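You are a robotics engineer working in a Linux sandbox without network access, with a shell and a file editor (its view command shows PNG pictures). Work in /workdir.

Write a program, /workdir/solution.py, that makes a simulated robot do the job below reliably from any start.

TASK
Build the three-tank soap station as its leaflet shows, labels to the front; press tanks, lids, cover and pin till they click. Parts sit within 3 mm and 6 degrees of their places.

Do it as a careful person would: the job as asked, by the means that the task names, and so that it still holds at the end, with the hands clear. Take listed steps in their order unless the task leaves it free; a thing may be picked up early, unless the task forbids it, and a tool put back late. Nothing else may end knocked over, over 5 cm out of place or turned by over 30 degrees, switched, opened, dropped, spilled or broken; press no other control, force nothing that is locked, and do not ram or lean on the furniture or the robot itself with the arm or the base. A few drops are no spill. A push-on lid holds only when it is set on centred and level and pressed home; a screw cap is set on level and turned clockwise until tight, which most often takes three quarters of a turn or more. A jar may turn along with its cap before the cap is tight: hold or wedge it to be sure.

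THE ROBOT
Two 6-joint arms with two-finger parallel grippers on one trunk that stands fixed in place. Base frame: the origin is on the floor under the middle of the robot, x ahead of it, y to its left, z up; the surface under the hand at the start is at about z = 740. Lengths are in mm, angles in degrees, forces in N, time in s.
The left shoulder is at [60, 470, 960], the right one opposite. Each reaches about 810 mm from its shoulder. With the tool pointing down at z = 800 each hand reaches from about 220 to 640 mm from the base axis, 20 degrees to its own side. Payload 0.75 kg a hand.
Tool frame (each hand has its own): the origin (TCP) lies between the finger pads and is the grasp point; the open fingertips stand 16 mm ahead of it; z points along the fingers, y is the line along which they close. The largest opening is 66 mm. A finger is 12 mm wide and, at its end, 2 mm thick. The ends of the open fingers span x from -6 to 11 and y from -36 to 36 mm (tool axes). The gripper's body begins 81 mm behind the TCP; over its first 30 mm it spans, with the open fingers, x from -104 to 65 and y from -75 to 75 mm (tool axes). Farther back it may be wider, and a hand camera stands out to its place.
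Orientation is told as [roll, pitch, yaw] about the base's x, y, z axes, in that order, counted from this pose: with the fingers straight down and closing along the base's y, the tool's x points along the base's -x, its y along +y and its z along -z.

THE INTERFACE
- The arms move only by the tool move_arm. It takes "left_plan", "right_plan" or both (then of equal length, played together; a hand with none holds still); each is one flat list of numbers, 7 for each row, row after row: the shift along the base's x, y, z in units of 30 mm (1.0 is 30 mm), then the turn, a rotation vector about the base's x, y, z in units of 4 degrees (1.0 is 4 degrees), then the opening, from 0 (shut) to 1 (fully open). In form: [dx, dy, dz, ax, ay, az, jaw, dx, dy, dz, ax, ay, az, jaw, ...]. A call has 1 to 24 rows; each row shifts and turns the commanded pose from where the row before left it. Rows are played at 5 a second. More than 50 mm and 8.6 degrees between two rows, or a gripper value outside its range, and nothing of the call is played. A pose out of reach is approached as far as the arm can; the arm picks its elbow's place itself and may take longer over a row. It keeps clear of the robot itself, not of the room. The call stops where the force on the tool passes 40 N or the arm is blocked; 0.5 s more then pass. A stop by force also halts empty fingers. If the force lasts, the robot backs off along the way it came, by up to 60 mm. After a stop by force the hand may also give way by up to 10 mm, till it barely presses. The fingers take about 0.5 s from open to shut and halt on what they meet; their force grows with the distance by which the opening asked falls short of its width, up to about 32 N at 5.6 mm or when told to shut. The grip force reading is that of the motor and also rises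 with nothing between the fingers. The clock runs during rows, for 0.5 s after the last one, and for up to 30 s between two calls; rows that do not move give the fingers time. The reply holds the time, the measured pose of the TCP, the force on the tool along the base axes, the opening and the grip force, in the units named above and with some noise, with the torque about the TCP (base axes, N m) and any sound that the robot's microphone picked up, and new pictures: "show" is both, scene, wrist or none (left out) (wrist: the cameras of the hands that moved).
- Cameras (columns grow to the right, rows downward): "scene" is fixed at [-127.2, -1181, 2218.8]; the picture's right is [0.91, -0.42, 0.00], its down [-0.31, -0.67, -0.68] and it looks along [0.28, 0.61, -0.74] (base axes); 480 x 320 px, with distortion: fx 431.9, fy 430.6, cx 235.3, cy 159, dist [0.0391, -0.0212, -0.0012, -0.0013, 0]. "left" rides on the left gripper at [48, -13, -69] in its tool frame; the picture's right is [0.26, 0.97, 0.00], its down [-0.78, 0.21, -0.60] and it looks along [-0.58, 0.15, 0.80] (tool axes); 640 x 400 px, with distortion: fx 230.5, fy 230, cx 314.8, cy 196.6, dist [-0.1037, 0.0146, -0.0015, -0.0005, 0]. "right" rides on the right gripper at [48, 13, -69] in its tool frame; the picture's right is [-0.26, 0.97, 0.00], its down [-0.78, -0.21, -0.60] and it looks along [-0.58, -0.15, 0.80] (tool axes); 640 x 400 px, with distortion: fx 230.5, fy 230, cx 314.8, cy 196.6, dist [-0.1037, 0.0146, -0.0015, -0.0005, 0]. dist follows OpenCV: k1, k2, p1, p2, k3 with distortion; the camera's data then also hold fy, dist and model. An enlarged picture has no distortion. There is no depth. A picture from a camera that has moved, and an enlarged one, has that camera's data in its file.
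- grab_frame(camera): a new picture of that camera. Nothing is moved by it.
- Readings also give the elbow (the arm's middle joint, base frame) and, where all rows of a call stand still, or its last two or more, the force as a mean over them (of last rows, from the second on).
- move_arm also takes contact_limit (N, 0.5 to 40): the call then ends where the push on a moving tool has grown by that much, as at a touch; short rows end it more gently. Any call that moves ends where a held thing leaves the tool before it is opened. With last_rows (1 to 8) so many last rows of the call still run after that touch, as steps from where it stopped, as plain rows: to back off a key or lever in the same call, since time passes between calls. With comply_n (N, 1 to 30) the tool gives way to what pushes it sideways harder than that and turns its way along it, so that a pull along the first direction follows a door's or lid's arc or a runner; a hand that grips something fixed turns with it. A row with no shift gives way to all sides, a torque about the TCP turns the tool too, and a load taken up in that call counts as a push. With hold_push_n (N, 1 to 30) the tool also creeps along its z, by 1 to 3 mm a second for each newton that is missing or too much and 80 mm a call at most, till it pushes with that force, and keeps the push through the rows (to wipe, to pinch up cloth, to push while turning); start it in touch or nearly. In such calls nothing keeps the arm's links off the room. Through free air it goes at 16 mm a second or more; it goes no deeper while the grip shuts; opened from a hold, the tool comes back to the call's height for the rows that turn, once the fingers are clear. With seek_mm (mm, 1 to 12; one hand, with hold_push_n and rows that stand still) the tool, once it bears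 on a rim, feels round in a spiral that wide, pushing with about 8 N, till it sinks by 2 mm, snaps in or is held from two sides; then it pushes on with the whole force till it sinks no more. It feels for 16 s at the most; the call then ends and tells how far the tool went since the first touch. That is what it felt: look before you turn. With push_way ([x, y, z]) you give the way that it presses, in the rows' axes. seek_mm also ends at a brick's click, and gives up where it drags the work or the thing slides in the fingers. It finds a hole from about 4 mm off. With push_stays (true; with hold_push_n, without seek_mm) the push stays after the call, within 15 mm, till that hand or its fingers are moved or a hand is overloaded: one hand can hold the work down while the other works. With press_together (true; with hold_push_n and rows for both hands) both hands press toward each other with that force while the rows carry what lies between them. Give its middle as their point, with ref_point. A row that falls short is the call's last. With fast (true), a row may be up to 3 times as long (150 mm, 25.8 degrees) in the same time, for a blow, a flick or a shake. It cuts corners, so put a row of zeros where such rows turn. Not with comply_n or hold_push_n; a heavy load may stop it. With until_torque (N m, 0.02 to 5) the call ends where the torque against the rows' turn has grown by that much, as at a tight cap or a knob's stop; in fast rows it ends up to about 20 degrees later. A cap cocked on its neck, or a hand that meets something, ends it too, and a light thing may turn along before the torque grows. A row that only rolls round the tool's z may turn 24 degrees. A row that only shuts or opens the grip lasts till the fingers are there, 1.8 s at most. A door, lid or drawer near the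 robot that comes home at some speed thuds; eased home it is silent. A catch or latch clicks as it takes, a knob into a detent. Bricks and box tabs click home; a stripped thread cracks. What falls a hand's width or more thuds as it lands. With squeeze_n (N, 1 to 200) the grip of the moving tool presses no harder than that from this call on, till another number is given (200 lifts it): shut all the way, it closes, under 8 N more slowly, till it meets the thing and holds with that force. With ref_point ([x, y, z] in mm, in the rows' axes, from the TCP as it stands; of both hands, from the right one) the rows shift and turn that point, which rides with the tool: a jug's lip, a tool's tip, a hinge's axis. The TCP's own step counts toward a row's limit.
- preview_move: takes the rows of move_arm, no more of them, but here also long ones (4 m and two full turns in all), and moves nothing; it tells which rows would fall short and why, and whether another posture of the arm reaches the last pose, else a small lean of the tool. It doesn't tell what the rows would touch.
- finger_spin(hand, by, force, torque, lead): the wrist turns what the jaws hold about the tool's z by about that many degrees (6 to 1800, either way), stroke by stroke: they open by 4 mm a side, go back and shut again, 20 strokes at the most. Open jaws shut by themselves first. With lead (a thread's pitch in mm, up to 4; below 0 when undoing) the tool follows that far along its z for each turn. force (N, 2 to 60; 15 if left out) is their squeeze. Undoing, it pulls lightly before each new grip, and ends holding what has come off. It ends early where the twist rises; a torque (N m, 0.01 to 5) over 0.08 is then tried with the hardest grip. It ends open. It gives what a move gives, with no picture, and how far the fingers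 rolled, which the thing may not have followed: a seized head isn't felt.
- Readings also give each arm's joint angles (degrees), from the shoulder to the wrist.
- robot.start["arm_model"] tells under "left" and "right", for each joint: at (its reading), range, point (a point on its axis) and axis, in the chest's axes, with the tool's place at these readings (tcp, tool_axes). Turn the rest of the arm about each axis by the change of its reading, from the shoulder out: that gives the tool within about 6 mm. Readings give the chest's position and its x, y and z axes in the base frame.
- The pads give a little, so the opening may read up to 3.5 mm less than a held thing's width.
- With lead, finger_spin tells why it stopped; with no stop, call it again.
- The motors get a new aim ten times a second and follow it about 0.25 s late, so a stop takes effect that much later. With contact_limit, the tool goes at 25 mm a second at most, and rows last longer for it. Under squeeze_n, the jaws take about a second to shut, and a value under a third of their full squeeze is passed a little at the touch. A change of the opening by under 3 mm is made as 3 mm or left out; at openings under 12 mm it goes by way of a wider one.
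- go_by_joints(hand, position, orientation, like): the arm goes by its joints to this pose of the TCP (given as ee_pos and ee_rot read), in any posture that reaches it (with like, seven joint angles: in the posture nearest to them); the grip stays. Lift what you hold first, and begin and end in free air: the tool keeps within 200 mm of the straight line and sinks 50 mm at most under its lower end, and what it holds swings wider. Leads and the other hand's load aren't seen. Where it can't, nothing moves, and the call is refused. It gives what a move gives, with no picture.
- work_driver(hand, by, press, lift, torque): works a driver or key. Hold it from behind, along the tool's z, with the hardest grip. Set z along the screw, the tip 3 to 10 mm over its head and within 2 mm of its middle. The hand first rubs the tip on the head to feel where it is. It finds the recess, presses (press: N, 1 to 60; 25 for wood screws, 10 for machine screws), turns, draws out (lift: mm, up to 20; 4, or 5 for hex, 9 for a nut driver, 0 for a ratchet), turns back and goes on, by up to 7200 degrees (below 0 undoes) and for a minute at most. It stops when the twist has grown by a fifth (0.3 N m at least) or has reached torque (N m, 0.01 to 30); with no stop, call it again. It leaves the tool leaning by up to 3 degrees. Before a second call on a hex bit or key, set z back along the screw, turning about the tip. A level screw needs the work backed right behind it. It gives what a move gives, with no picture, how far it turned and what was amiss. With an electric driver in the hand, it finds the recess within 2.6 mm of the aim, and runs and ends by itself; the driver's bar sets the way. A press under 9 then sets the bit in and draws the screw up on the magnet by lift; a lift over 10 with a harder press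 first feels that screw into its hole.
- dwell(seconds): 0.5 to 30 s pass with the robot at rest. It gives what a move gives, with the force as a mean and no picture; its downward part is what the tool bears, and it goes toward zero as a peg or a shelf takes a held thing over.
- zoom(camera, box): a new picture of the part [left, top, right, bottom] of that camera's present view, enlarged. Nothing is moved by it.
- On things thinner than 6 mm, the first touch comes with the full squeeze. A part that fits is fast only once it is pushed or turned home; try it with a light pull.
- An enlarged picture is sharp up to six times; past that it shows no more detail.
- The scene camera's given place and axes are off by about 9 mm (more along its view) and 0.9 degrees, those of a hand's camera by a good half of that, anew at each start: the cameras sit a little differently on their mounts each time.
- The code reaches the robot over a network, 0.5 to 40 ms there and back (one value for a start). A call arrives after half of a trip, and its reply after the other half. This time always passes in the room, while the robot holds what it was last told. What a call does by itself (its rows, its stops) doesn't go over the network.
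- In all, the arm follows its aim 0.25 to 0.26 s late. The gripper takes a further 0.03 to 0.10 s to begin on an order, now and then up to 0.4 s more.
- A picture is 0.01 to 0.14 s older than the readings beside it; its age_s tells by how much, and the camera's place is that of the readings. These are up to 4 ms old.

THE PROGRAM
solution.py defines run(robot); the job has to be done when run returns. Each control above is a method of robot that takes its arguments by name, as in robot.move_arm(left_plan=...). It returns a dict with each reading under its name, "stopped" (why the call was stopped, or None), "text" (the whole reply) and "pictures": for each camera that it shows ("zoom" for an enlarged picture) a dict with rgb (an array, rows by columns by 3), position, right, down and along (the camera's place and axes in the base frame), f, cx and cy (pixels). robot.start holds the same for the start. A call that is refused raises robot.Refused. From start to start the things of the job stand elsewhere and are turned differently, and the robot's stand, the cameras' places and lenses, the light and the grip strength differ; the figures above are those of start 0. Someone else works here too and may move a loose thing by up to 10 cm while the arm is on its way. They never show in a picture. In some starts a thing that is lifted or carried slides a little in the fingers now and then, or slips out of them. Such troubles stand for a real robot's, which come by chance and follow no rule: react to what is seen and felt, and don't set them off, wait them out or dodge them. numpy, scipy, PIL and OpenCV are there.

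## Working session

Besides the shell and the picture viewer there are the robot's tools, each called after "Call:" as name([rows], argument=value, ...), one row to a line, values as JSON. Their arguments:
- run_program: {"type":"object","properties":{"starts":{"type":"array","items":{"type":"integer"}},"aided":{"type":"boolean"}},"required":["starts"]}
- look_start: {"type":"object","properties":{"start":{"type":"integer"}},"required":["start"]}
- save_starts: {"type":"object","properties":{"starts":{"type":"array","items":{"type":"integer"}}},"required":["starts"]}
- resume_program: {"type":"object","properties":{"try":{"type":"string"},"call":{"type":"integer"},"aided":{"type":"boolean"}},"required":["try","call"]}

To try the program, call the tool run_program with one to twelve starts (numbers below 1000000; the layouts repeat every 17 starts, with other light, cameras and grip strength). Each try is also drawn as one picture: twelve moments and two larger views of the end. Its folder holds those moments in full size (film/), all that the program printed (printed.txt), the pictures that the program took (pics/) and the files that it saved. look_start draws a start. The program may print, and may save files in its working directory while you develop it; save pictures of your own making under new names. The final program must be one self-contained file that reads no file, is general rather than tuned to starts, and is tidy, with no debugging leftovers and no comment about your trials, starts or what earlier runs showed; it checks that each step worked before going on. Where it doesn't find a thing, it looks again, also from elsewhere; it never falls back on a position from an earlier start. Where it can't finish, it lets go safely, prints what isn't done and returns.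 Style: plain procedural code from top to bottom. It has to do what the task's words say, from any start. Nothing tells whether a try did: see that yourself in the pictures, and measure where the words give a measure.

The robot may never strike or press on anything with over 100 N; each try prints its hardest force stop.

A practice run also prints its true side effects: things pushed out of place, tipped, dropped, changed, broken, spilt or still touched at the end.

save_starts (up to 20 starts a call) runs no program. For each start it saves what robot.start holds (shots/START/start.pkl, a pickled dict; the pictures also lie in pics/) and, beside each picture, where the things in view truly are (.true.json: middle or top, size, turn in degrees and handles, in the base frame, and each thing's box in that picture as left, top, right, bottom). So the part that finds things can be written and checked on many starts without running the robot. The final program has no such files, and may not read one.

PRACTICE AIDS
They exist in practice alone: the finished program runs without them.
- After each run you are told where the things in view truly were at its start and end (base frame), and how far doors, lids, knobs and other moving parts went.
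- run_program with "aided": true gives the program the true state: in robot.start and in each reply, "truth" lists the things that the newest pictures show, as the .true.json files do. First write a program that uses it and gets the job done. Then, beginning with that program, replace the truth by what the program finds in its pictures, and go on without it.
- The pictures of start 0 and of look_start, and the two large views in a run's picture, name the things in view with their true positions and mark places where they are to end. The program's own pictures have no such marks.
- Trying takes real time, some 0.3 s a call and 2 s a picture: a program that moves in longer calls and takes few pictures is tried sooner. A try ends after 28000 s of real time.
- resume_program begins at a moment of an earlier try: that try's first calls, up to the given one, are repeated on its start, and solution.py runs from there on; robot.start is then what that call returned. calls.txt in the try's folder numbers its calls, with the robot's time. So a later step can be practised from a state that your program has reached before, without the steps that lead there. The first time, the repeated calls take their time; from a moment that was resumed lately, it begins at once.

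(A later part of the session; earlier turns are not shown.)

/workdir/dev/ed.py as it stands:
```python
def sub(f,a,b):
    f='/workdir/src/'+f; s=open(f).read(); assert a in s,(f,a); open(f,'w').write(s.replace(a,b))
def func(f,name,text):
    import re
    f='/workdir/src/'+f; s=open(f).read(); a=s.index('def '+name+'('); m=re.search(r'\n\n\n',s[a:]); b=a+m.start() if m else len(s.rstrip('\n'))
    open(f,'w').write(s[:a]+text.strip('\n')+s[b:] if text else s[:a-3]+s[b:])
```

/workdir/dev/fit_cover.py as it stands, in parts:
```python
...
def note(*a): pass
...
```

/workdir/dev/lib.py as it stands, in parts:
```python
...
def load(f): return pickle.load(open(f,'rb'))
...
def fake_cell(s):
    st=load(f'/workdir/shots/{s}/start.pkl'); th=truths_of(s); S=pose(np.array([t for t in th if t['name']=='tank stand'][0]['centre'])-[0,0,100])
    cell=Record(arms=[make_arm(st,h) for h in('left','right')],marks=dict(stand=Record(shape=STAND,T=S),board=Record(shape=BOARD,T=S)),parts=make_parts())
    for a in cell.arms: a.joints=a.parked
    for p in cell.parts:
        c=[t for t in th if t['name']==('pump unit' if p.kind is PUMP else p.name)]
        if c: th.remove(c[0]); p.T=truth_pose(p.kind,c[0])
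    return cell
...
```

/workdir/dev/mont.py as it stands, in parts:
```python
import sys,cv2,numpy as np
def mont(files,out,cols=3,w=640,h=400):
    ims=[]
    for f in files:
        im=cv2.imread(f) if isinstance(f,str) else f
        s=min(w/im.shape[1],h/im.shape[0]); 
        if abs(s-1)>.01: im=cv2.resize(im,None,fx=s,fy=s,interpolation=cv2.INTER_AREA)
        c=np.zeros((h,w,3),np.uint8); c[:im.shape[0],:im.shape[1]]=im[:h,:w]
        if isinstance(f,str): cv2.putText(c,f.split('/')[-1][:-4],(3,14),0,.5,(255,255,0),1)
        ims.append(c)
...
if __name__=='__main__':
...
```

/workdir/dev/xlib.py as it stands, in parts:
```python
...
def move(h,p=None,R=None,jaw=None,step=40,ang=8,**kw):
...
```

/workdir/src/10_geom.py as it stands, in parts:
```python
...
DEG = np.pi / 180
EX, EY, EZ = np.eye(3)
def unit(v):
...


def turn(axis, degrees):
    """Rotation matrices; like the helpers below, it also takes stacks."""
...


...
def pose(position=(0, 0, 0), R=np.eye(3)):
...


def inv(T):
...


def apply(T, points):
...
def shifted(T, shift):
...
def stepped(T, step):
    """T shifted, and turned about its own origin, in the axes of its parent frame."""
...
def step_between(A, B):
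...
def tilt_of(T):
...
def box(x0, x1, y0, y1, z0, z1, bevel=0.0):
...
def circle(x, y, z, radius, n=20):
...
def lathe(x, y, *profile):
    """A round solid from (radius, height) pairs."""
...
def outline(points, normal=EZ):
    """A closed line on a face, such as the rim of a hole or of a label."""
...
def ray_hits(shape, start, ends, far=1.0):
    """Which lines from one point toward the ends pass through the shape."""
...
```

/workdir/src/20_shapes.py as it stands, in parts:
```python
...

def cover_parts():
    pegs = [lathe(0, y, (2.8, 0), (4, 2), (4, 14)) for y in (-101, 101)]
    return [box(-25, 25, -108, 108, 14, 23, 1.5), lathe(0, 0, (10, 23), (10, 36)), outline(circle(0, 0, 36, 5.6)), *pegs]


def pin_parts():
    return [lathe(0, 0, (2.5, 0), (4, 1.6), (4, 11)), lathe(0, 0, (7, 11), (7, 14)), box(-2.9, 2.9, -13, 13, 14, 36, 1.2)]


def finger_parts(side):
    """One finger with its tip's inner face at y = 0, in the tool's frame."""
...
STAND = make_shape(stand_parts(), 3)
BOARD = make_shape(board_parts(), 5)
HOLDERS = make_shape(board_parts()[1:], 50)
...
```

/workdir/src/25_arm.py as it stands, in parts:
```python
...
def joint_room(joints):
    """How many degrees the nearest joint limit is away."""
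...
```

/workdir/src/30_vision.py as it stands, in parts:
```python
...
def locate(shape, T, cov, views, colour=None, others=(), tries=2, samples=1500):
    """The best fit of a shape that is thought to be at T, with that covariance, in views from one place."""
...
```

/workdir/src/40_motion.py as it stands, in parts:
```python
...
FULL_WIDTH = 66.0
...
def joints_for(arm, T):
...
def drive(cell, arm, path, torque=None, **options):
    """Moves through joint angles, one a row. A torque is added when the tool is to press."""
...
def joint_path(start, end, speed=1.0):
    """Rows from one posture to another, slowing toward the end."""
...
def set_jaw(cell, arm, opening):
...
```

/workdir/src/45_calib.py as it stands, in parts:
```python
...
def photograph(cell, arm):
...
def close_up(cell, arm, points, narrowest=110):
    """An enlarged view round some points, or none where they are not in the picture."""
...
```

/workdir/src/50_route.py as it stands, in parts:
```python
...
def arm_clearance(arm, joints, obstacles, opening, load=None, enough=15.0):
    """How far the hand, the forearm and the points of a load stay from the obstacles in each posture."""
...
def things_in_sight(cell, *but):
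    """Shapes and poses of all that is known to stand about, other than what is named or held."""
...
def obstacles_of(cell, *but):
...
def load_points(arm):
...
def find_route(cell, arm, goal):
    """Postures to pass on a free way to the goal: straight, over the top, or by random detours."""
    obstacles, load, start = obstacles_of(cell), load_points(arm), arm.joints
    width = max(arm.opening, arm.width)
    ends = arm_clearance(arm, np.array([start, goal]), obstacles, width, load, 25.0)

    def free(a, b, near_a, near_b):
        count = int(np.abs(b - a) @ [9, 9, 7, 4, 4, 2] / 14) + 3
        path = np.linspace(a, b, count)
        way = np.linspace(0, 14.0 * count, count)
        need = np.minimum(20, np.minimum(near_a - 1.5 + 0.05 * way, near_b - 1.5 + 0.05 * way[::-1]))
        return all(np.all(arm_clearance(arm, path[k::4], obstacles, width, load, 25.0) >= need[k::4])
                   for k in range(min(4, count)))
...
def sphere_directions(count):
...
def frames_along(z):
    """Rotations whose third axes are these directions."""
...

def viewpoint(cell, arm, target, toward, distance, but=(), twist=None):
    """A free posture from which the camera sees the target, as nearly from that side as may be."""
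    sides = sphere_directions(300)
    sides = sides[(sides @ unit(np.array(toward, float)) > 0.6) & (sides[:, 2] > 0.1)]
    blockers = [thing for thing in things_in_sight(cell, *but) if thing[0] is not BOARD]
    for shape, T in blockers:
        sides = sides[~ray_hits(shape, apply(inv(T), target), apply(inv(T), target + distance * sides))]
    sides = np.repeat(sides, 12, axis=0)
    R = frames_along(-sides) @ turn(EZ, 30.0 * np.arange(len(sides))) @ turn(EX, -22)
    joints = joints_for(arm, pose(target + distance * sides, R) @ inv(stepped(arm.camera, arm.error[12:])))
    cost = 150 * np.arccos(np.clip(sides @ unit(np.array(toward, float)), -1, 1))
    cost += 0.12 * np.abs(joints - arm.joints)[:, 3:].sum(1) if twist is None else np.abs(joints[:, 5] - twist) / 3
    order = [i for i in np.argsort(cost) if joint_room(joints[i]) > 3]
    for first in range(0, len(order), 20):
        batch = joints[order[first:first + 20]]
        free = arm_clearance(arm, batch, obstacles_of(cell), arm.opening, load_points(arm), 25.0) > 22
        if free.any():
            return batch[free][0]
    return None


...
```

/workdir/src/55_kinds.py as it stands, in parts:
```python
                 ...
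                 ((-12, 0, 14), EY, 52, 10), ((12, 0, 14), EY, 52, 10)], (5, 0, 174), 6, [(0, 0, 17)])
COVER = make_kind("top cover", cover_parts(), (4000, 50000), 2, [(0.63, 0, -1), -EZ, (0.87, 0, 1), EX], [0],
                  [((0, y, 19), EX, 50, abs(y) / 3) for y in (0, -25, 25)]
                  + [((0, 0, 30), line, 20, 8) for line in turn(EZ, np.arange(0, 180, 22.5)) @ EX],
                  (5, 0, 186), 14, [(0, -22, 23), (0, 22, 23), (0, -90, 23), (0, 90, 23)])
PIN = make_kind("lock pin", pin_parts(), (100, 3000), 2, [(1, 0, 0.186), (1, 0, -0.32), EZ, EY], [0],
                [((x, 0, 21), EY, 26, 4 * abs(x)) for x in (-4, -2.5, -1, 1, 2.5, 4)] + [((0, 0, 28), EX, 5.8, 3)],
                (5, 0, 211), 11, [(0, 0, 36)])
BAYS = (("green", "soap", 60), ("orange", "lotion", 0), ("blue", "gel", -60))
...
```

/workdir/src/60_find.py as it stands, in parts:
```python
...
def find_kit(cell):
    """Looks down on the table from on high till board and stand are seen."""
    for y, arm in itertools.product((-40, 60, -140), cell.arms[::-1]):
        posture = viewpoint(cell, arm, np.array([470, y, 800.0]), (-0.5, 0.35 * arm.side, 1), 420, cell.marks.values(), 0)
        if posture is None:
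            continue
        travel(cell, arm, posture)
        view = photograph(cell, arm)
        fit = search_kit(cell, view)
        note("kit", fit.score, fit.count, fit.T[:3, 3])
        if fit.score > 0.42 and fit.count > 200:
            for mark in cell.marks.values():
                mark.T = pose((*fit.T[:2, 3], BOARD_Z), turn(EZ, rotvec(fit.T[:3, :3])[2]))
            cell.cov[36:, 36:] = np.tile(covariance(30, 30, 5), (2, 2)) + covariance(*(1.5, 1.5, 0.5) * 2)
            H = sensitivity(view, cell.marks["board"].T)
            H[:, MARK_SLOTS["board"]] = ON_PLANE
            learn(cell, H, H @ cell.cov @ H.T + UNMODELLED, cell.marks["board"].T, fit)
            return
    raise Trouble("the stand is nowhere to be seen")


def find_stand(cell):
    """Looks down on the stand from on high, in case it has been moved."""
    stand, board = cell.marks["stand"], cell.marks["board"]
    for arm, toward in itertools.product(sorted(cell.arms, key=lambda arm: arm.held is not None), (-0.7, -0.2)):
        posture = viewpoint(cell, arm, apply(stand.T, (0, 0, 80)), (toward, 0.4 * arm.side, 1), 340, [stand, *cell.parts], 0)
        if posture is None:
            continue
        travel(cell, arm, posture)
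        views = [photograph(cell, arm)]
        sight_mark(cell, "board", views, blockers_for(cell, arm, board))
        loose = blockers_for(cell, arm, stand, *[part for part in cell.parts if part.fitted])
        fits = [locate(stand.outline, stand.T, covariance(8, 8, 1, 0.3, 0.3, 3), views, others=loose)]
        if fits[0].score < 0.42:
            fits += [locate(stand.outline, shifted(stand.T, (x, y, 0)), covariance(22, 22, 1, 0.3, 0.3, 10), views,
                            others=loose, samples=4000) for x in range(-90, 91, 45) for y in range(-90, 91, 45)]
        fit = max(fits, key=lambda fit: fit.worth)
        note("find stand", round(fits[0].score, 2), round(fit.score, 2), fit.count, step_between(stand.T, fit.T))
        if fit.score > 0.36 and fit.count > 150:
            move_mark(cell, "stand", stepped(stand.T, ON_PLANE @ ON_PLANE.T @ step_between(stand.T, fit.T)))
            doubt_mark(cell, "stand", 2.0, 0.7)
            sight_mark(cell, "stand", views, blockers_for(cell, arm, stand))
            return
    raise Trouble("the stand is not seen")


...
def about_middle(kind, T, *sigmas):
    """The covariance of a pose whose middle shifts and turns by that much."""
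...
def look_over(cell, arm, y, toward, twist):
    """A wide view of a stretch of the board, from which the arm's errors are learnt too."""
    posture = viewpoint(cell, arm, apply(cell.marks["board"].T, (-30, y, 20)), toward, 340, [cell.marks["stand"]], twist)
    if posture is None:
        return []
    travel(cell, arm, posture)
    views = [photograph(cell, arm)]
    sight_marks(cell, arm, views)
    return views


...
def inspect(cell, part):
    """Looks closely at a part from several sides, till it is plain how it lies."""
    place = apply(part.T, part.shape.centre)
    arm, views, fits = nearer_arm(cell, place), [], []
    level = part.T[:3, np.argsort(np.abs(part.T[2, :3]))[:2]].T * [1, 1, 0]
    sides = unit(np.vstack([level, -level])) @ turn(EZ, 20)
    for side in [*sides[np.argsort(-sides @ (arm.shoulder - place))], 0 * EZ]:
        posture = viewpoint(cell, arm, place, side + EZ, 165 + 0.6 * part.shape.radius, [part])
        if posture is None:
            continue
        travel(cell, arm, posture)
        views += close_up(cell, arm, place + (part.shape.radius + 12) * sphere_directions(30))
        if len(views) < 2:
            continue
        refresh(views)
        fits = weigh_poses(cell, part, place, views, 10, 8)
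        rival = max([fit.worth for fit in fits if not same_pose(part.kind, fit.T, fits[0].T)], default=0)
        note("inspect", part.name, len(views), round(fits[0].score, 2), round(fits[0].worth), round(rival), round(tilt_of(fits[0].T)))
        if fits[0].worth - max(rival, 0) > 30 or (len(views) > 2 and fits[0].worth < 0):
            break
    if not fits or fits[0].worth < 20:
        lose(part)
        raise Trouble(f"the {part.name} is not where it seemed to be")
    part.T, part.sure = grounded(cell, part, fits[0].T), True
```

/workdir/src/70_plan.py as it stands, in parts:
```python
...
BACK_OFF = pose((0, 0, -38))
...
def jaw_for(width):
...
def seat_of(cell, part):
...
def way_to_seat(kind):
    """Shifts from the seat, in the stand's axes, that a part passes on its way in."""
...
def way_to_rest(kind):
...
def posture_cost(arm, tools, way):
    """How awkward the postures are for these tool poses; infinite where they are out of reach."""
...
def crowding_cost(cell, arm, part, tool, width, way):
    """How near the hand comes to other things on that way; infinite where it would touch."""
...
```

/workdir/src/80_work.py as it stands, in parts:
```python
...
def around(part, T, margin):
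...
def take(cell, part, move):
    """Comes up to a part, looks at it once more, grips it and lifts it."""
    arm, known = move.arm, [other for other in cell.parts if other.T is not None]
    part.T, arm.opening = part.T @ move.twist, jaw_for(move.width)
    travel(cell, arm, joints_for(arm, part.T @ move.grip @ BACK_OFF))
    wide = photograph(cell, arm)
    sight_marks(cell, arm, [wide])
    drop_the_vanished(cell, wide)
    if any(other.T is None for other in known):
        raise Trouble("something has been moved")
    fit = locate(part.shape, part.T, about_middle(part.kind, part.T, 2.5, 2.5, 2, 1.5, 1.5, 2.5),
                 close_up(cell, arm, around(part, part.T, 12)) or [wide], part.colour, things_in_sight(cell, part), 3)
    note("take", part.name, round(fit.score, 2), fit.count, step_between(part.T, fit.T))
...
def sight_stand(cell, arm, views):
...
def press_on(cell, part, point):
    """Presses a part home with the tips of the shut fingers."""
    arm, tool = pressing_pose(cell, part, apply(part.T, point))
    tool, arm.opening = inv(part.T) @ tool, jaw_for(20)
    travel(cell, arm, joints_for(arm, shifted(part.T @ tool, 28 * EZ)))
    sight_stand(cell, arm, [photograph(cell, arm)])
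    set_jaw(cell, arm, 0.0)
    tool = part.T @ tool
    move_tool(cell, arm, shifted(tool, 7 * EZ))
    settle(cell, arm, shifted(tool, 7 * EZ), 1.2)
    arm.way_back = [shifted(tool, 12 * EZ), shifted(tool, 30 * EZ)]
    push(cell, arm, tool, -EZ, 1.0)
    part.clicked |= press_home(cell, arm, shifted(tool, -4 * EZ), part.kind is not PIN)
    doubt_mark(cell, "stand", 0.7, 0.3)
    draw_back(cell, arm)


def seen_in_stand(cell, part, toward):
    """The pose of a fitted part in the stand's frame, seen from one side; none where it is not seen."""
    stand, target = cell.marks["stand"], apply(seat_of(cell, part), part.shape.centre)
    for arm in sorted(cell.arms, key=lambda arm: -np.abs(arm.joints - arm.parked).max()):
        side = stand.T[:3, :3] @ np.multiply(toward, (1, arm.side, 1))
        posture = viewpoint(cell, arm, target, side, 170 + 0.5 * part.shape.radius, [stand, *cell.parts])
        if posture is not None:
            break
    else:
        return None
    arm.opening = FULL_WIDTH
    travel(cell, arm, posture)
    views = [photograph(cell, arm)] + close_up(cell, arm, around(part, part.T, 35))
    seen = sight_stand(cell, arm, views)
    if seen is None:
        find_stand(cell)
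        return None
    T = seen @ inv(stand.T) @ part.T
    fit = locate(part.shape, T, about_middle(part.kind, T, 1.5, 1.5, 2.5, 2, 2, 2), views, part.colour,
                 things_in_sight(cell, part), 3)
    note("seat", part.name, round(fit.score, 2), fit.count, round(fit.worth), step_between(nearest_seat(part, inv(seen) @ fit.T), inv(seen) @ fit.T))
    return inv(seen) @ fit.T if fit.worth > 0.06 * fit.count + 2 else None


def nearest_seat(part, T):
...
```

View /workdir/dev/m.png

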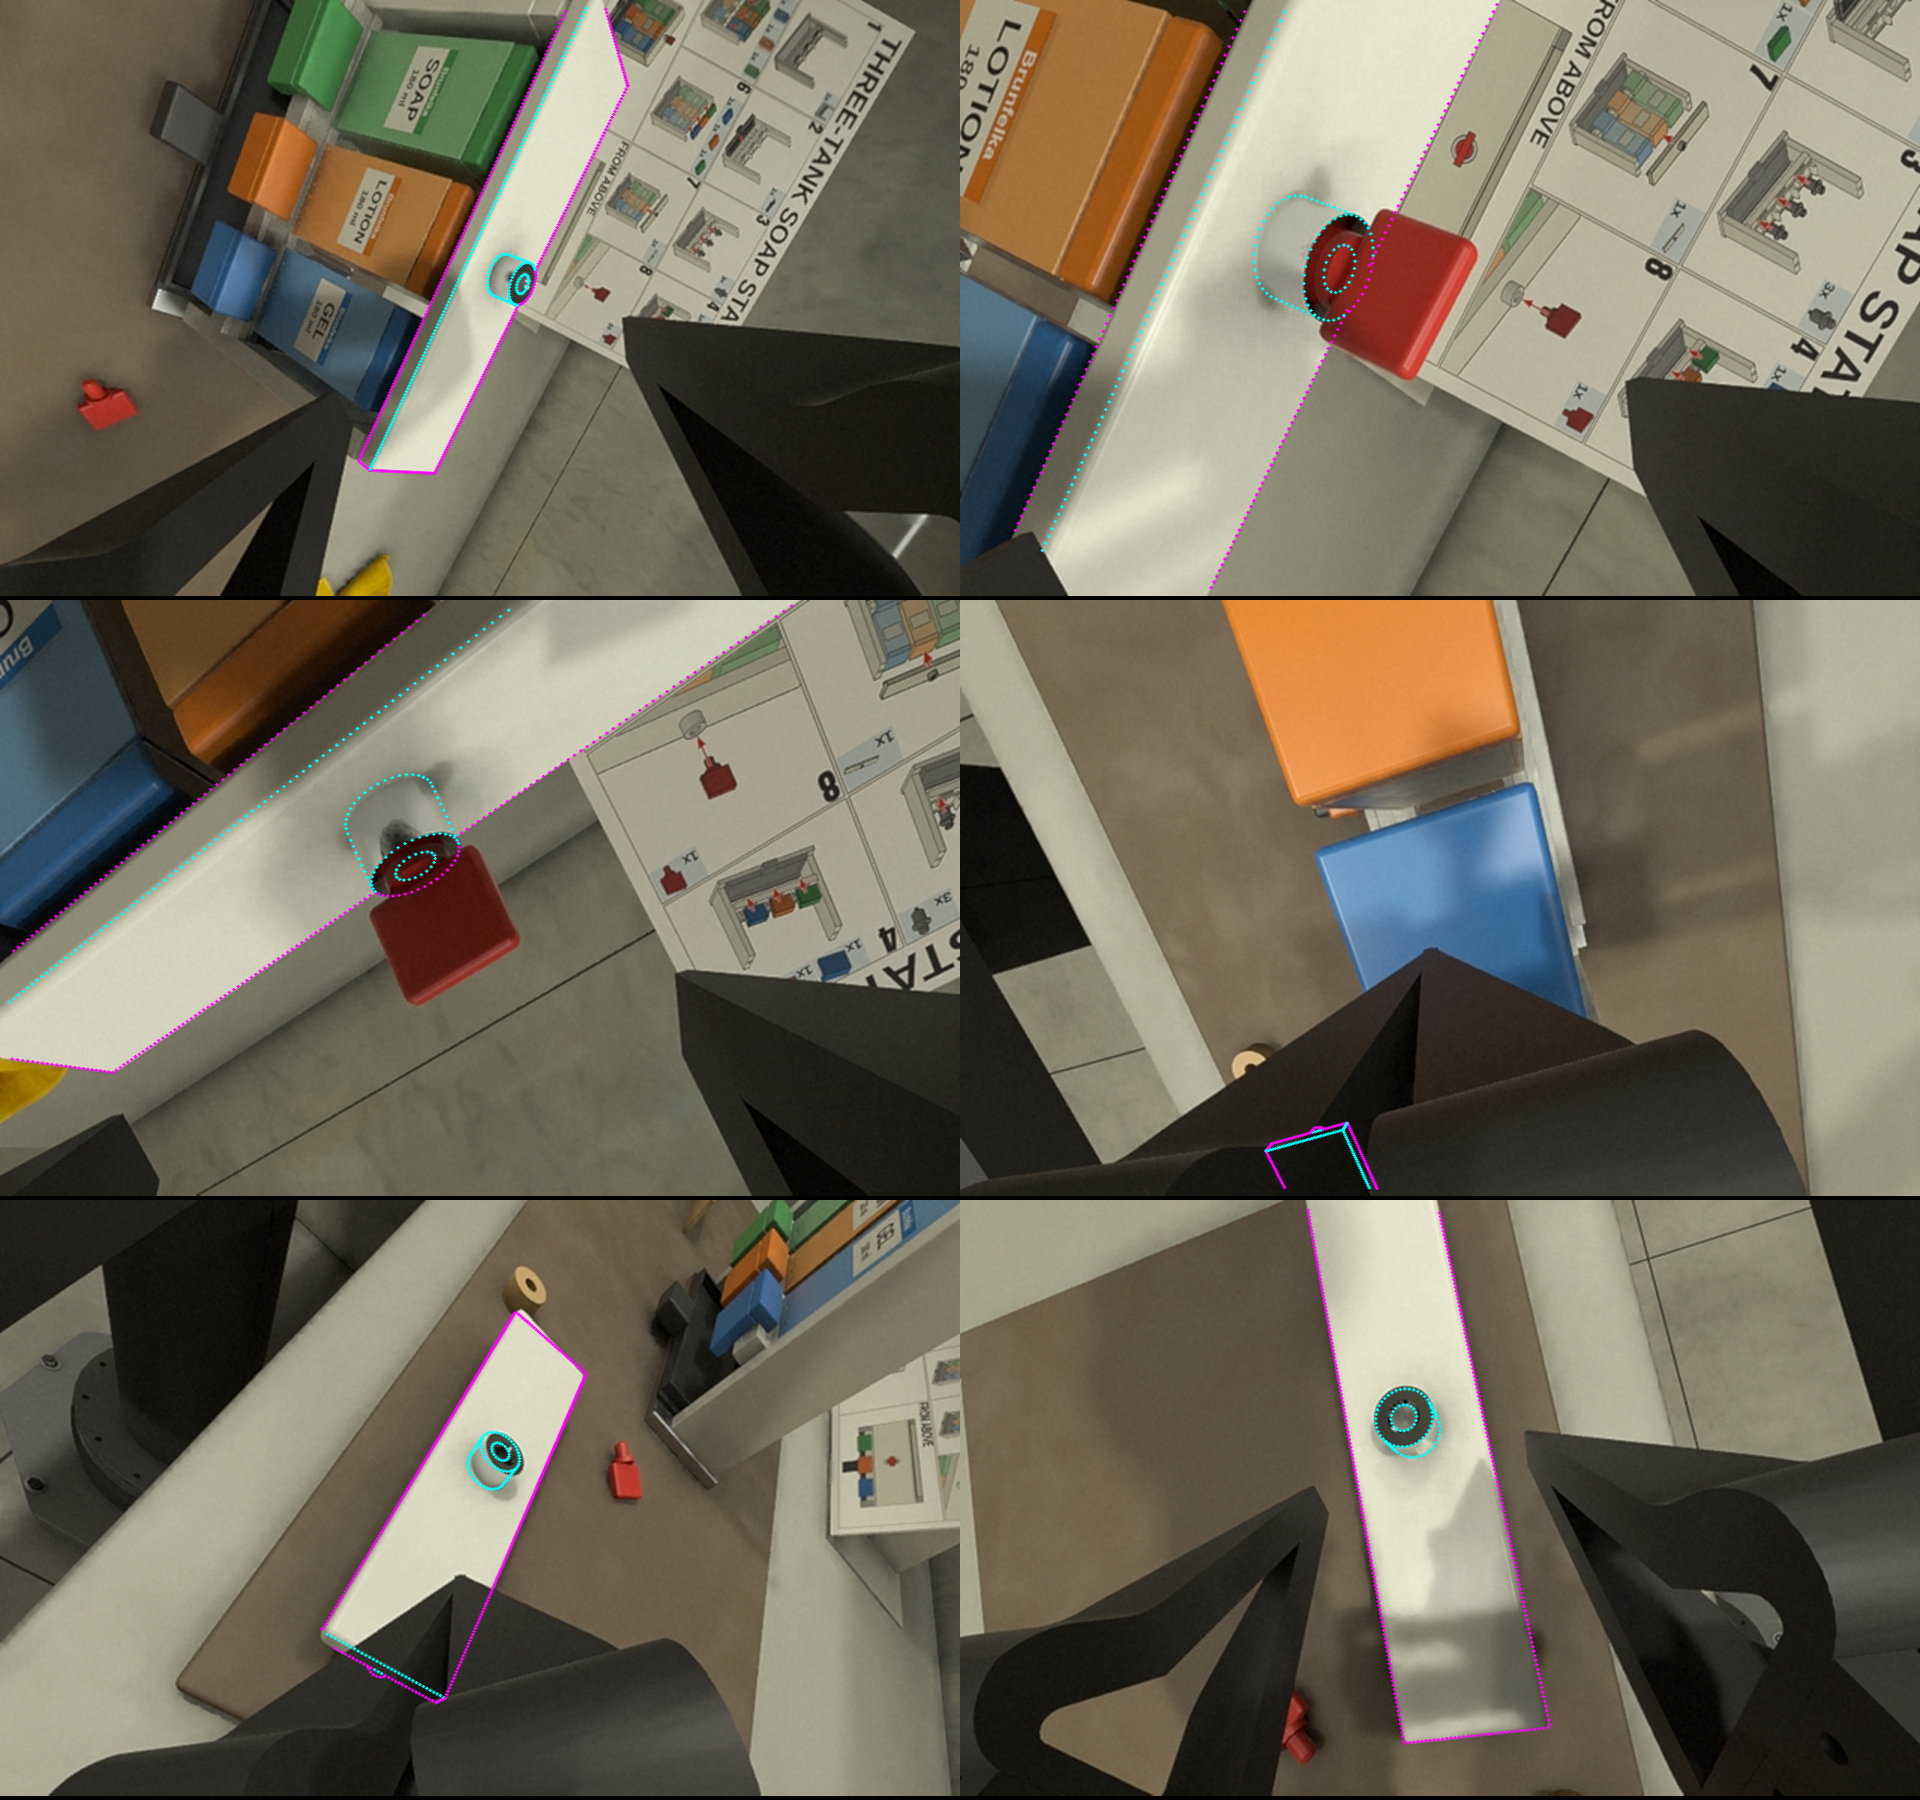

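```bash
cd /workdir; cat > /tmp/e.py <<'E'
exec(open('/workdir/dev/ed.py').read())
func('20_shapes.py','cover_parts','''
def cover_parts():
    pegs = [lathe(0, y, (2.8, 0), (4, 2), (4, 12)) for y in (-101, 101)]
    boss = [lathe(0, 0, (9.8, 22), (9.8, 35.5)), outline(circle(0, 0, 35.5, 4.4))]
    return [box(-25, 25, -107.8, 107.8, 12, 21.8, 1.5), *boss, *pegs]
''')
func('20_shapes.py','pin_parts','''
def pin_parts():
    flag = box(-3, 3, -12.6, 12.6, 13.9, 35.3, 1.8)
    return [lathe(0, 0, (2.4, 0), (3.9, 1.4), (3.9, 10.8)), lathe(0, 0, (6.9, 10.8), (6.9, 13.9)), flag]
''')
sub('55_kinds.py','[(0.63, 0, -1), -EZ, (0.87, 0, 1), EX]','[(0.54, 0, -1), -EZ, (0.9, 0, 1), EX]')
sub('55_kinds.py','((0, y, 19), EX, 50','((0, y, 18), EX, 50')
sub('55_kinds.py','(5, 0, 186), 14, [(0, -22, 23), (0, 22, 23), (0, -90, 23), (0, 90, 23)]','(5, 0, 188), 12, [(0, y, 22) for y in (-22, 22, -90, 90)]')
sub('55_kinds.py','((0, 0, 28), EX, 5.8, 3)','((0, 0, 28), EX, 6, 3)')
sub('55_kinds.py','(5, 0, 211), 11','(5, 0, 213), 11')
sub('50_route.py','''    width = max(arm.opening, arm.width)
    ends = arm_clearance(arm, np.array([start, goal]), obstacles, width, load, 25.0)''','''    width = round(arm.width)
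    ends = arm_clearance(arm, np.array([start, goal]), obstacles, width, load, 25.0)''')
func('50_route.py','travel','''
def travel(cell, arm, goal, opening=None):
    """Takes an arm to a posture through free air, with the other arm parked. Empty jaws widen only there."""
    other = cell.arms[arm is cell.arms[0]]
    if goal is not arm.parked and np.abs(other.joints - other.parked).max() > 10:
        travel(cell, other, other.parked)
    if opening is not None and opening < arm.opening:
        set_jaw(cell, arm, opening)
    stops, arm.way_back = find_route(cell, arm, goal), []
    drive(cell, arm, np.vstack([joint_path(a, b) for a, b in zip(stops, stops[1:])]))
    if opening is not None and opening > arm.opening:
        set_jaw(cell, arm, opening)
''')
func('50_route.py','viewpoint','''
def look_from(cell, arm, target, toward, distance, but=(), twist=None):
    """Takes the camera to where it sees the target, as nearly from that side as may be. Tells whether it could."""
    sides = sphere_directions(300)
    sides = sides[(sides @ unit(np.array(toward, float)) > 0.6) & (sides[:, 2] > 0.1)]
    blockers = [thing for thing in things_in_sight(cell, *but) if thing[0] is not BOARD]
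    for shape, T in blockers:
        sides = sides[~ray_hits(shape, apply(inv(T), target), apply(inv(T), target + distance * sides))]
    sides = np.repeat(sides, 12, axis=0)
    R = frames_along(-sides) @ turn(EZ, 30.0 * np.arange(len(sides))) @ turn(EX, -22)
    joints = joints_for(arm, pose(target + distance * sides, R) @ inv(stepped(arm.camera, arm.error[12:])))
    cost = 150 * np.arccos(np.clip(sides @ unit(np.array(toward, float)), -1, 1))
    cost += 0.12 * np.abs(joints - arm.joints)[:, 3:].sum(1) if twist is None else np.abs(joints[:, 5] - twist) / 3
    order = [i for i in np.argsort(cost) if joint_room(joints[i]) > 3]
    for first in range(0, len(order), 20):
        batch = joints[order[first:first + 20]]
        free = arm_clearance(arm, batch, obstacles_of(cell), FULL_WIDTH, load_points(arm), 25.0) > 22
        if free.any():
            travel(cell, arm, batch[free][0], FULL_WIDTH if arm.held is None else None)
            return True
    return False
''')
sub('60_find.py','''        posture = viewpoint(cell, arm, np.array([470, y, 800.0]), (-0.5, 0.35 * arm.side, 1), 420, cell.marks.values(), 0)
        if posture is None:
            continue
        travel(cell, arm, posture)
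''','''        if not look_from(cell, arm, np.array([470, y, 800.0]), (-0.5, 0.35 * arm.side, 1), 420, cell.marks.values(), 0):
            continue
''')
sub('60_find.py','''        posture = viewpoint(cell, arm, apply(stand.T, (0, 0, 80)), (toward, 0.4 * arm.side, 1), 340, [stand, *cell.parts], 0)
        if posture is None:
            continue
        travel(cell, arm, posture)
''','''        if not look_from(cell, arm, apply(stand.T, (0, 0, 80)), (toward, 0.4 * arm.side, 1), 340, [stand, *cell.parts], 0):
            continue
''')
sub('60_find.py','''    posture = viewpoint(cell, arm, apply(cell.marks["board"].T, (-30, y, 20)), toward, 340, [cell.marks["stand"]], twist)
    if posture is None:
        return []
    travel(cell, arm, posture)
''','''    if not look_from(cell, arm, apply(cell.marks["board"].T, (-30, y, 20)), toward, 340, [cell.marks["stand"]], twist):
        return []
''')
sub('60_find.py','''        posture = viewpoint(cell, arm, place, side + EZ, 165 + 0.6 * part.shape.radius, [part])
        if posture is None:
            continue
        travel(cell, arm, posture)
''','''        if not look_from(cell, arm, place, side + EZ, 165 + 0.6 * part.shape.radius, [part]):
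            continue
''')
sub('80_work.py','''    part.T, arm.opening = part.T @ move.twist, jaw_for(move.width)
    travel(cell, arm, joints_for(arm, part.T @ move.grip @ BACK_OFF))''','''    part.T = part.T @ move.twist
    travel(cell, arm, joints_for(arm, part.T @ move.grip @ BACK_OFF), jaw_for(move.width))''')
sub('80_work.py','''    tool, arm.opening = inv(part.T) @ tool, jaw_for(20)
    travel(cell, arm, joints_for(arm, shifted(part.T @ tool, 28 * EZ)))''','''    tool = inv(part.T) @ tool
    travel(cell, arm, joints_for(arm, shifted(part.T @ tool, 28 * EZ)), jaw_for(20))''')
func('80_work.py','seen_in_stand','''
def seen_in_stand(cell, part, toward):
    """The pose of a fitted part in the stand's frame, seen from one side; none where it is not seen."""
    stand, target = cell.marks["stand"], apply(seat_of(cell, part), part.shape.centre)
    for arm in sorted(cell.arms, key=lambda arm: -np.abs(arm.joints - arm.parked).max()):
        side = stand.T[:3, :3] @ np.multiply(toward, (1, arm.side, 1))
        if look_from(cell, arm, target, side, 170 + 0.5 * part.shape.radius, [stand, *cell.parts]):
            break
    else:
        return None
    views = [photograph(cell, arm)] + close_up(cell, arm, around(part, part.T, 35))
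    seen = sight_stand(cell, arm, views)
    if seen is None:
        find_stand(cell)
        return None
    T = seen @ inv(stand.T) @ part.T
    fit = locate(part.shape, T, about_middle(part.kind, T, 1.5, 1.5, 2.5, 2, 2, 2), views, part.colour,
                 things_in_sight(cell, part), 3)
    middle = apply(fit.T, part.shape.centre)
    sight, blur = unit(middle - views[0].T[:3, 3]), 70 / part.shape.radius
    T = shifted(fit.T, sight * np.clip(sight @ (apply(seen @ part.seat, part.shape.centre) - middle), -blur, blur))
    note("seat", part.name, round(fit.score, 2), fit.count, round(fit.worth), step_between(nearest_seat(part, inv(seen) @ fit.T), inv(seen) @ fit.T), step_between(fit.T, T)[:3])
    return inv(seen) @ T if fit.worth > 0.06 * fit.count + 2 else None
''')
E
python3 /tmp/e.py; grep -n "viewpoint" src/*.py; cat dev/t_plan.py dev/t_plan2.py
```

```text
exec(open('/workdir/dev/lib.py').read())
for s in map(int,sys.argv[1:]):
    cell=fake_cell(s); out=[]; t0=time.time()
    for p in cell.parts:
        if p.T is None: out.append(p.name+' ?'); continue
        t=time.time(); m=plan_moves(cell,p)
        def d(m):
            T=m.end@m.grip; return '%s%d/%d'%(m.arm.hand[0].upper(),m.width,np.arccos(-T[2,2])/DEG)
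        out.append(p.name.split()[-1]+('*' if tilt_of(p.T)>45 else '')+':'+('NONE' if m is None else '>'.join(map(d,m)))+('(%.0fs)'%(time.time()-t) if time.time()-t>4 else ''))
        p.T=seat_of(cell,p)
    print(s,cell.marks['stand'].T[:2,3],' '.join(out),'%.0fs'%(time.time()-t0),flush=True)
exec(open('/workdir/dev/lib.py').read())
def feas(cell,p,T,way):
    out=[]
    for arm in cell.arms:
        tools=(T@p.kind.turns)[:,None]@p.kind.grips.T; c=posture_cost(arm,tools,way); ok=np.argwhere(np.isfinite(c)); good=[]
        for s,g in ok:
            if np.isfinite(crowding_cost(cell,arm,p,tools[s,g],p.kind.grips.width[g],way)): good.append('%d/%d'%(p.kind.grips.width[g],np.arccos(-tools[s,g,2,2])/DEG+.5))
        out.append('%s ik %d free %d %s'%(arm.hand,len(ok),len(good),' '.join(sorted(set(good)))))
    return ' | '.join(out)
for s,i in ((1,0),(4,0),(15,0),(4,4),(3,8),(3,11),(0,14),(1,14)):
    cell=fake_cell(s)
    for p in cell.parts[:i]: p.T=seat_of(cell,p)
    p=cell.parts[i]; print(s,p.name,p.T[:3,3]); print('  start',feas(cell,p,p.T,way_to_rest(p.kind))); print('  goal',feas(cell,p,seat_of(cell,p),way_to_seat(p.kind)))
    print('  spots',len(relay_poses(cell,p)),free_spots(cell,p)[0][:,:2].round().tolist())
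```

```bash
cd /workdir; export OMP_NUM_THREADS=1 OPENBLAS_NUM_THREADS=1; (python3 dev/t_plan.py 0 1 2 3 4 5 6 7 8 > /tmp/p1.txt 2>&1 &  python3 dev/t_plan.py 9 10 11 12 13 14 15 16 > /tmp/p2.txt 2>&1; wait); cat /tmp/p1.txt /tmp/p2.txt
```

```text
0 [445. -50.] pan:L29/20 pump:L16/17>R16/70(15s) pump:L16/50 pump:R16/30(5s) plate:L44/10>L44/30(5s) plate:L44/30 plate:L44/30>R44/20(4s) tank*:R52/80>R46/40 tank:R46/29 tank:R46/30 lid:R46/40 lid:R46/29 lid:R46/9 cover:R50/39 pin*:NONE(49s) 84s
1 [495. -50.] pan:L29/0>R29/20 pump:L16/80 pump:L16/59 pump:R16/30 plate:R44/29 plate:L44/59 plate:L44/9>R44/59 tank:R46/50 tank:R46/29 tank:R46/30 lid:R46/40 lid:R46/39 lid:R46/50 cover:R50/39 pin*:NONE(10s) 26s
2 [495. -50.] pan:L29/0>R29/20 pump:L16/17>L16/70(11s) pump:L16/59 pump:L16/37>R16/80(7s) plate:L44/50 plate:L44/50 plate:L44/20>R44/20 tank*:R52/90>R46/59 tank:R46/29 tank:R46/30 lid:R46/50 lid:R46/20 lid:R46/20 cover:R50/39 pin*:NONE(10s) 37s
3 [545.   0.] pan:L29/30 pump:L16/80 pump:L16/50 pump*:L20/12>R16/70(8s) plate:L19/20>L44/59(4s) plate:L44/50 plate:L44/20>R44/20 tank:R52/20>L46/39 tank*:NONE tank:R46/39 lid:R46/29>L46/39 lid:NONE(5s) lid:R52/30>R46/40 cover:R20/50 pin*:L26/80 34s
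4 [ 495. -150.] pan:L29/30>R29/20 pump:L16/27>R16/80(9s) pump:R16/30 pump:L16/27>R16/70(11s) plate*:NONE plate:L44/20>R44/9 plate*:NONE tank:R46/30 tank*:R52/39>R46/20 tank:R46/20 lid:R46/40 lid:R46/20 lid:R52/0>R46/30(10s) cover:R50/39 pin*:R26/100 41s
5 [495. -50.] pan:L29/0>L29/40 pump:L16/30>R16/30(10s) pump:L16/40 pump:L16/27>R16/80(7s) plate:L44/30 plate:L44/40 plate:L44/30>R44/20 tank*:R52/10>R52/70>R46/59 tank*:R52/19>R52/80>R46/29 tank:R46/30 lid:R46/40 lid:R46/39 lid:R46/20 cover:R50/39 pin*:L26/100 34s
6 [ 445. -100.] pan:NONE pump:L16/17>R16/80(12s) pump:R16/39 pump:R16/30 plate:L44/30 plate:L44/9>R44/9 plate*:L44/59>R44/20 tank*:R52/69>R46/20 tank:R46/29 tank:R46/30 lid:R46/40 lid:R46/20 lid:R46/9 cover:R50/39 pin*:R26/100 27s
7 [495. -50.] pan:L29/0>R29/20 pump:L16/27>R16/70(11s) pump:L16/59 pump:L16/27>R16/80(7s) plate:L44/9>L44/20 plate:L44/50 plate:L44/40>R44/20 tank:R46/50 tank*:R52/80>R46/29 tank:R46/30 lid:R46/40 lid:R46/29 lid:R46/30 cover:R50/39 pin*:R26/100 33s
8 [445.   0.] pan:L29/9 pump:L16/30(5s) pump:L16/29 pump:L16/30 plate*:L44/50>L44/20 plate:L44/9 plate:L44/59 tank:R46/50 tank:R46/29 tank:R46/30 lid:R46/40 lid:R46/30 lid:R46/9 cover:R50/39 pin*:R26/9>R26/100(30s) 43s
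9 [545. -50.] pan:L29/0>R29/20 pump:L16/48>L16/70(7s) pump:L16/39>R16/39 pump:L16/39>R16/70 plate:L44/20>L44/50 plate:L44/9>R44/59 plate:L44/20>R44/59 tank:R2/40 tank*:NONE tank:R46/30 lid:R46/50 lid:R46/9>R46/39 lid:R52/0>R46/40(8s) cover:R20/39 pin*:R26/69 39s
10 [ 495. -150.] pan:L29/30>L29/10>R29/40 pump:L16/27>R16/70(9s) pump:R16/30 pump:R16/30(5s) plate:L44/20>R44/59 plate:L44/30>R44/9 plate*:L44/59>R44/59 tank:R46/30 tank:R46/29 tank:R46/20 lid:R46/40 lid:R46/29 lid:R46/20 cover:R50/39 pin*:R26/100 25s
11 [ 445. -100.] pan:NONE pump:L16/27>R16/70(11s) pump:R16/39 pump:R16/30 plate:L19/29>R44/20(7s) plate:L44/10>R44/9 plate*:L44/0>L44/50>R44/20(9s) tank*:R52/80>R46/20(4s) tank*:R52/0>R52/70>R46/29(7s) tank:R46/30 lid:R46/40 lid:R46/29 lid:R46/40 cover:R50/39 pin*:R26/100 49s
12 [ 495. -150.] pan:NONE pump:L16/27>R16/80(8s) pump:R16/40 pump:R16/30 plate:R44/0>R44/20 plate:L44/10>R44/9 plate*:L44/69>R44/59 tank*:R52/59>R46/50 tank:R46/29 tank:R46/20 lid:R46/40 lid:R46/39 lid:R46/20 cover:R50/39 pin*:R26/69 26s
13 [445.   0.] pan:L29/9 pump:L16/30(5s) pump:L16/29 pump:L16/30 plate:L44/20>L44/20(5s) plate:L44/9 plate:L44/39 tank*:R52/90>L46/20 tank:R46/29 tank:R46/30 lid:R46/40 lid:R46/39 lid:R46/50 cover:R50/39 pin*:L26/100 20s
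14 [495. -50.] pan:L29/0>L29/40 pump:L16/27>R16/70(12s) pump:L16/40 pump:L16/37>R16/70(9s) plate:L19/20>L44/50(5s) plate:L44/50 plate:L44/9>R44/59 tank*:R52/90>R46/59 tank:R46/29 tank:R46/30 lid:R46/40 lid:R46/29 lid:R46/40(5s) cover:R50/39 pin*:L26/90 42s
15 [ 545. -100.] pan:NONE pump*:L16/14>R16/30(9s) pump:R16/50 pump:R16/30 plate:R44/20>R44/20 plate:L44/9>R44/9 plate:L44/20>R44/20 tank:R2/40 tank:R46/29 tank:R46/30 lid:R46/50 lid:R46/30 lid:R46/20 cover:R50/39 pin*:R26/89 24s
16 [495. -50.] pan:L29/0>R29/20 pump:L16/27>R16/70(12s) pump:L16/40 pump:L16/27>R16/80(7s) plate:L19/20>L44/50 plate:L44/50 plate*:NONE tank:R46/50 tank:R46/29 tank:R46/30 lid:R46/40 lid:R46/39 lid:R46/50 cover:R50/39 pin*:NONE(9s) 39s
```

```bash
cd /workdir; export OMP_NUM_THREADS=1 OPENBLAS_NUM_THREADS=1; cat > dev/t_plan2.py <<'E'
exec(open('/workdir/dev/lib.py').read())
def feas(cell,p,T,way):
    out=[]
    for arm in cell.arms:
        tools=(T@p.kind.turns)[:,None]@p.kind.grips.T; c=posture_cost(arm,tools,way); ok=np.argwhere(np.isfinite(c)); good=[]
        for s,g in ok:
            if np.isfinite(crowding_cost(cell,arm,p,tools[s,g],p.kind.grips.width[g],way)): good.append('%d/%d'%(p.kind.grips.width[g],np.arccos(-tools[s,g,2,2])/DEG+.5))
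        out.append('%s ik %d free %d %s'%(arm.hand,len(ok),len(good),' '.join(sorted(set(good)))))
    return ' | '.join(out)
for a in sys.argv[1:]:
    s,i=map(int,a.split(','))
    cell=fake_cell(s)
    for p in cell.parts[:i]: p.T=seat_of(cell,p)
    p=cell.parts[i]; print(s,p.name,p.T[:3,3]-cell.marks['stand'].T[:3,3],round(tilt_of(p.T))); print('  start',feas(cell,p,p.T,way_to_rest(p.kind))); print('  goal',feas(cell,p,seat_of(cell,p),way_to_seat(p.kind)))
E
python3 dev/t_plan2.py 6,0 11,0 12,0 15,0 4,4 4,6 16,6 3,8 9,8 3,11 0,14 1,14 2,14 16,14; python3 - <<'E'
import pickle
st=pickle.load(open('/workdir/shots/0/start.pkl','rb'))
print(st['arm_model']['right']['range'], st['arm_model']['left']['range'])
E
cat > dev/t_top.py <<'E'
exec(open('/workdir/dev/lib.py').read())
ims=[]
for s in map(int,sys.argv[1:]):
    cell=fake_cell(s); im=np.full((420,900,3),230,np.uint8); S=cell.marks['stand'].T
    for sh,T,c in [(BOARD,S,(120,140,160)),(HOLDERS,S,(60,150,200)),(STAND,S,(200,200,200))]+[(p.shape,p.T,dict(green=(0,160,0),blue=(200,90,0),orange=(0,120,255),amber=(0,150,230),red=(0,0,220)).get(p.colour,(60,60,60))) for p in cell.parts if p.T is not None]:
        for so in sh.solids[:1] if sh is BOARD else sh.solids:
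            w=apply(T,so.points)-S[:3,3]; h=cv2.convexHull(np.c_[450-w[:,1],180-w[:,0]].round().astype(np.int32)); cv2.fillConvexPoly(im,h,c); cv2.polylines(im,[h],True,(0,0,0))
    cv2.putText(im,'%d %s'%(s,S[:2,3]),(5,22),0,.8,(0,0,0),2); ims.append(im)
mont(ims,'dev/m.png',2,900,420)
E
python3 dev/t_top.py 6 11 12 15 4 16 3 9
```

```text
6 drip pan [ 15.35 287.22   0.  ] 0
[[-175.0, 175.0], [-104.0, 70.0], [0.0, 0.0], [2.0, 178.0], [-175.0, 175.0], [-105.0, 126.0], [-175.0, 175.0]] [[-175.0, 175.0], [-104.0, 70.0], [0.0, 0.0], [2.0, 178.0], [-175.0, 175.0], [-105.0, 126.0], [-175.0, 175.0]]/workdir/dev/t_plan2.py:7: RuntimeWarning: invalid value encountered in arccos
  if np.isfinite(crowding_cost(cell,arm,p,tools[s,g],p.kind.grips.width[g],way)): good.append('%d/%d'%(p.kind.grips.width[g],np.arccos(-tools[s,g,2,2])/DEG+.5))
Traceback (most recent call last):
  File "/workdir/dev/t_plan2.py", line 14, in <module>
    p=cell.parts[i]; print(s,p.name,p.T[:3,3]-cell.marks['stand'].T[:3,3],round(tilt_of(p.T))); print('  start',feas(cell,p,p.T,way_to_rest(p.kind))); print('  goal',feas(cell,p,seat_of(cell,p),way_to_seat(p.kind)))
                                                                                                                ~~~~^^^^^^^^^^^^^^^^^^^^^^^^^^^^^^^^
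  File "/workdir/dev/t_plan2.py", line 7, in feas
    if np.isfinite(crowding_cost(cell,arm,p,tools[s,g],p.kind.grips.width[g],way)): good.append('%d/%d'%(p.kind.grips.width[g],np.arccos(-tools[s,g,2,2])/DEG+.5))
                                                                                                ~~~~~~~^~~~~~~~~~~~~~~~~~~~~~~~~~~~~~~~~~~~~~~~~~~~~~~~~~~~~~~~~~
ValueError: cannot convert float NaN to integer
```

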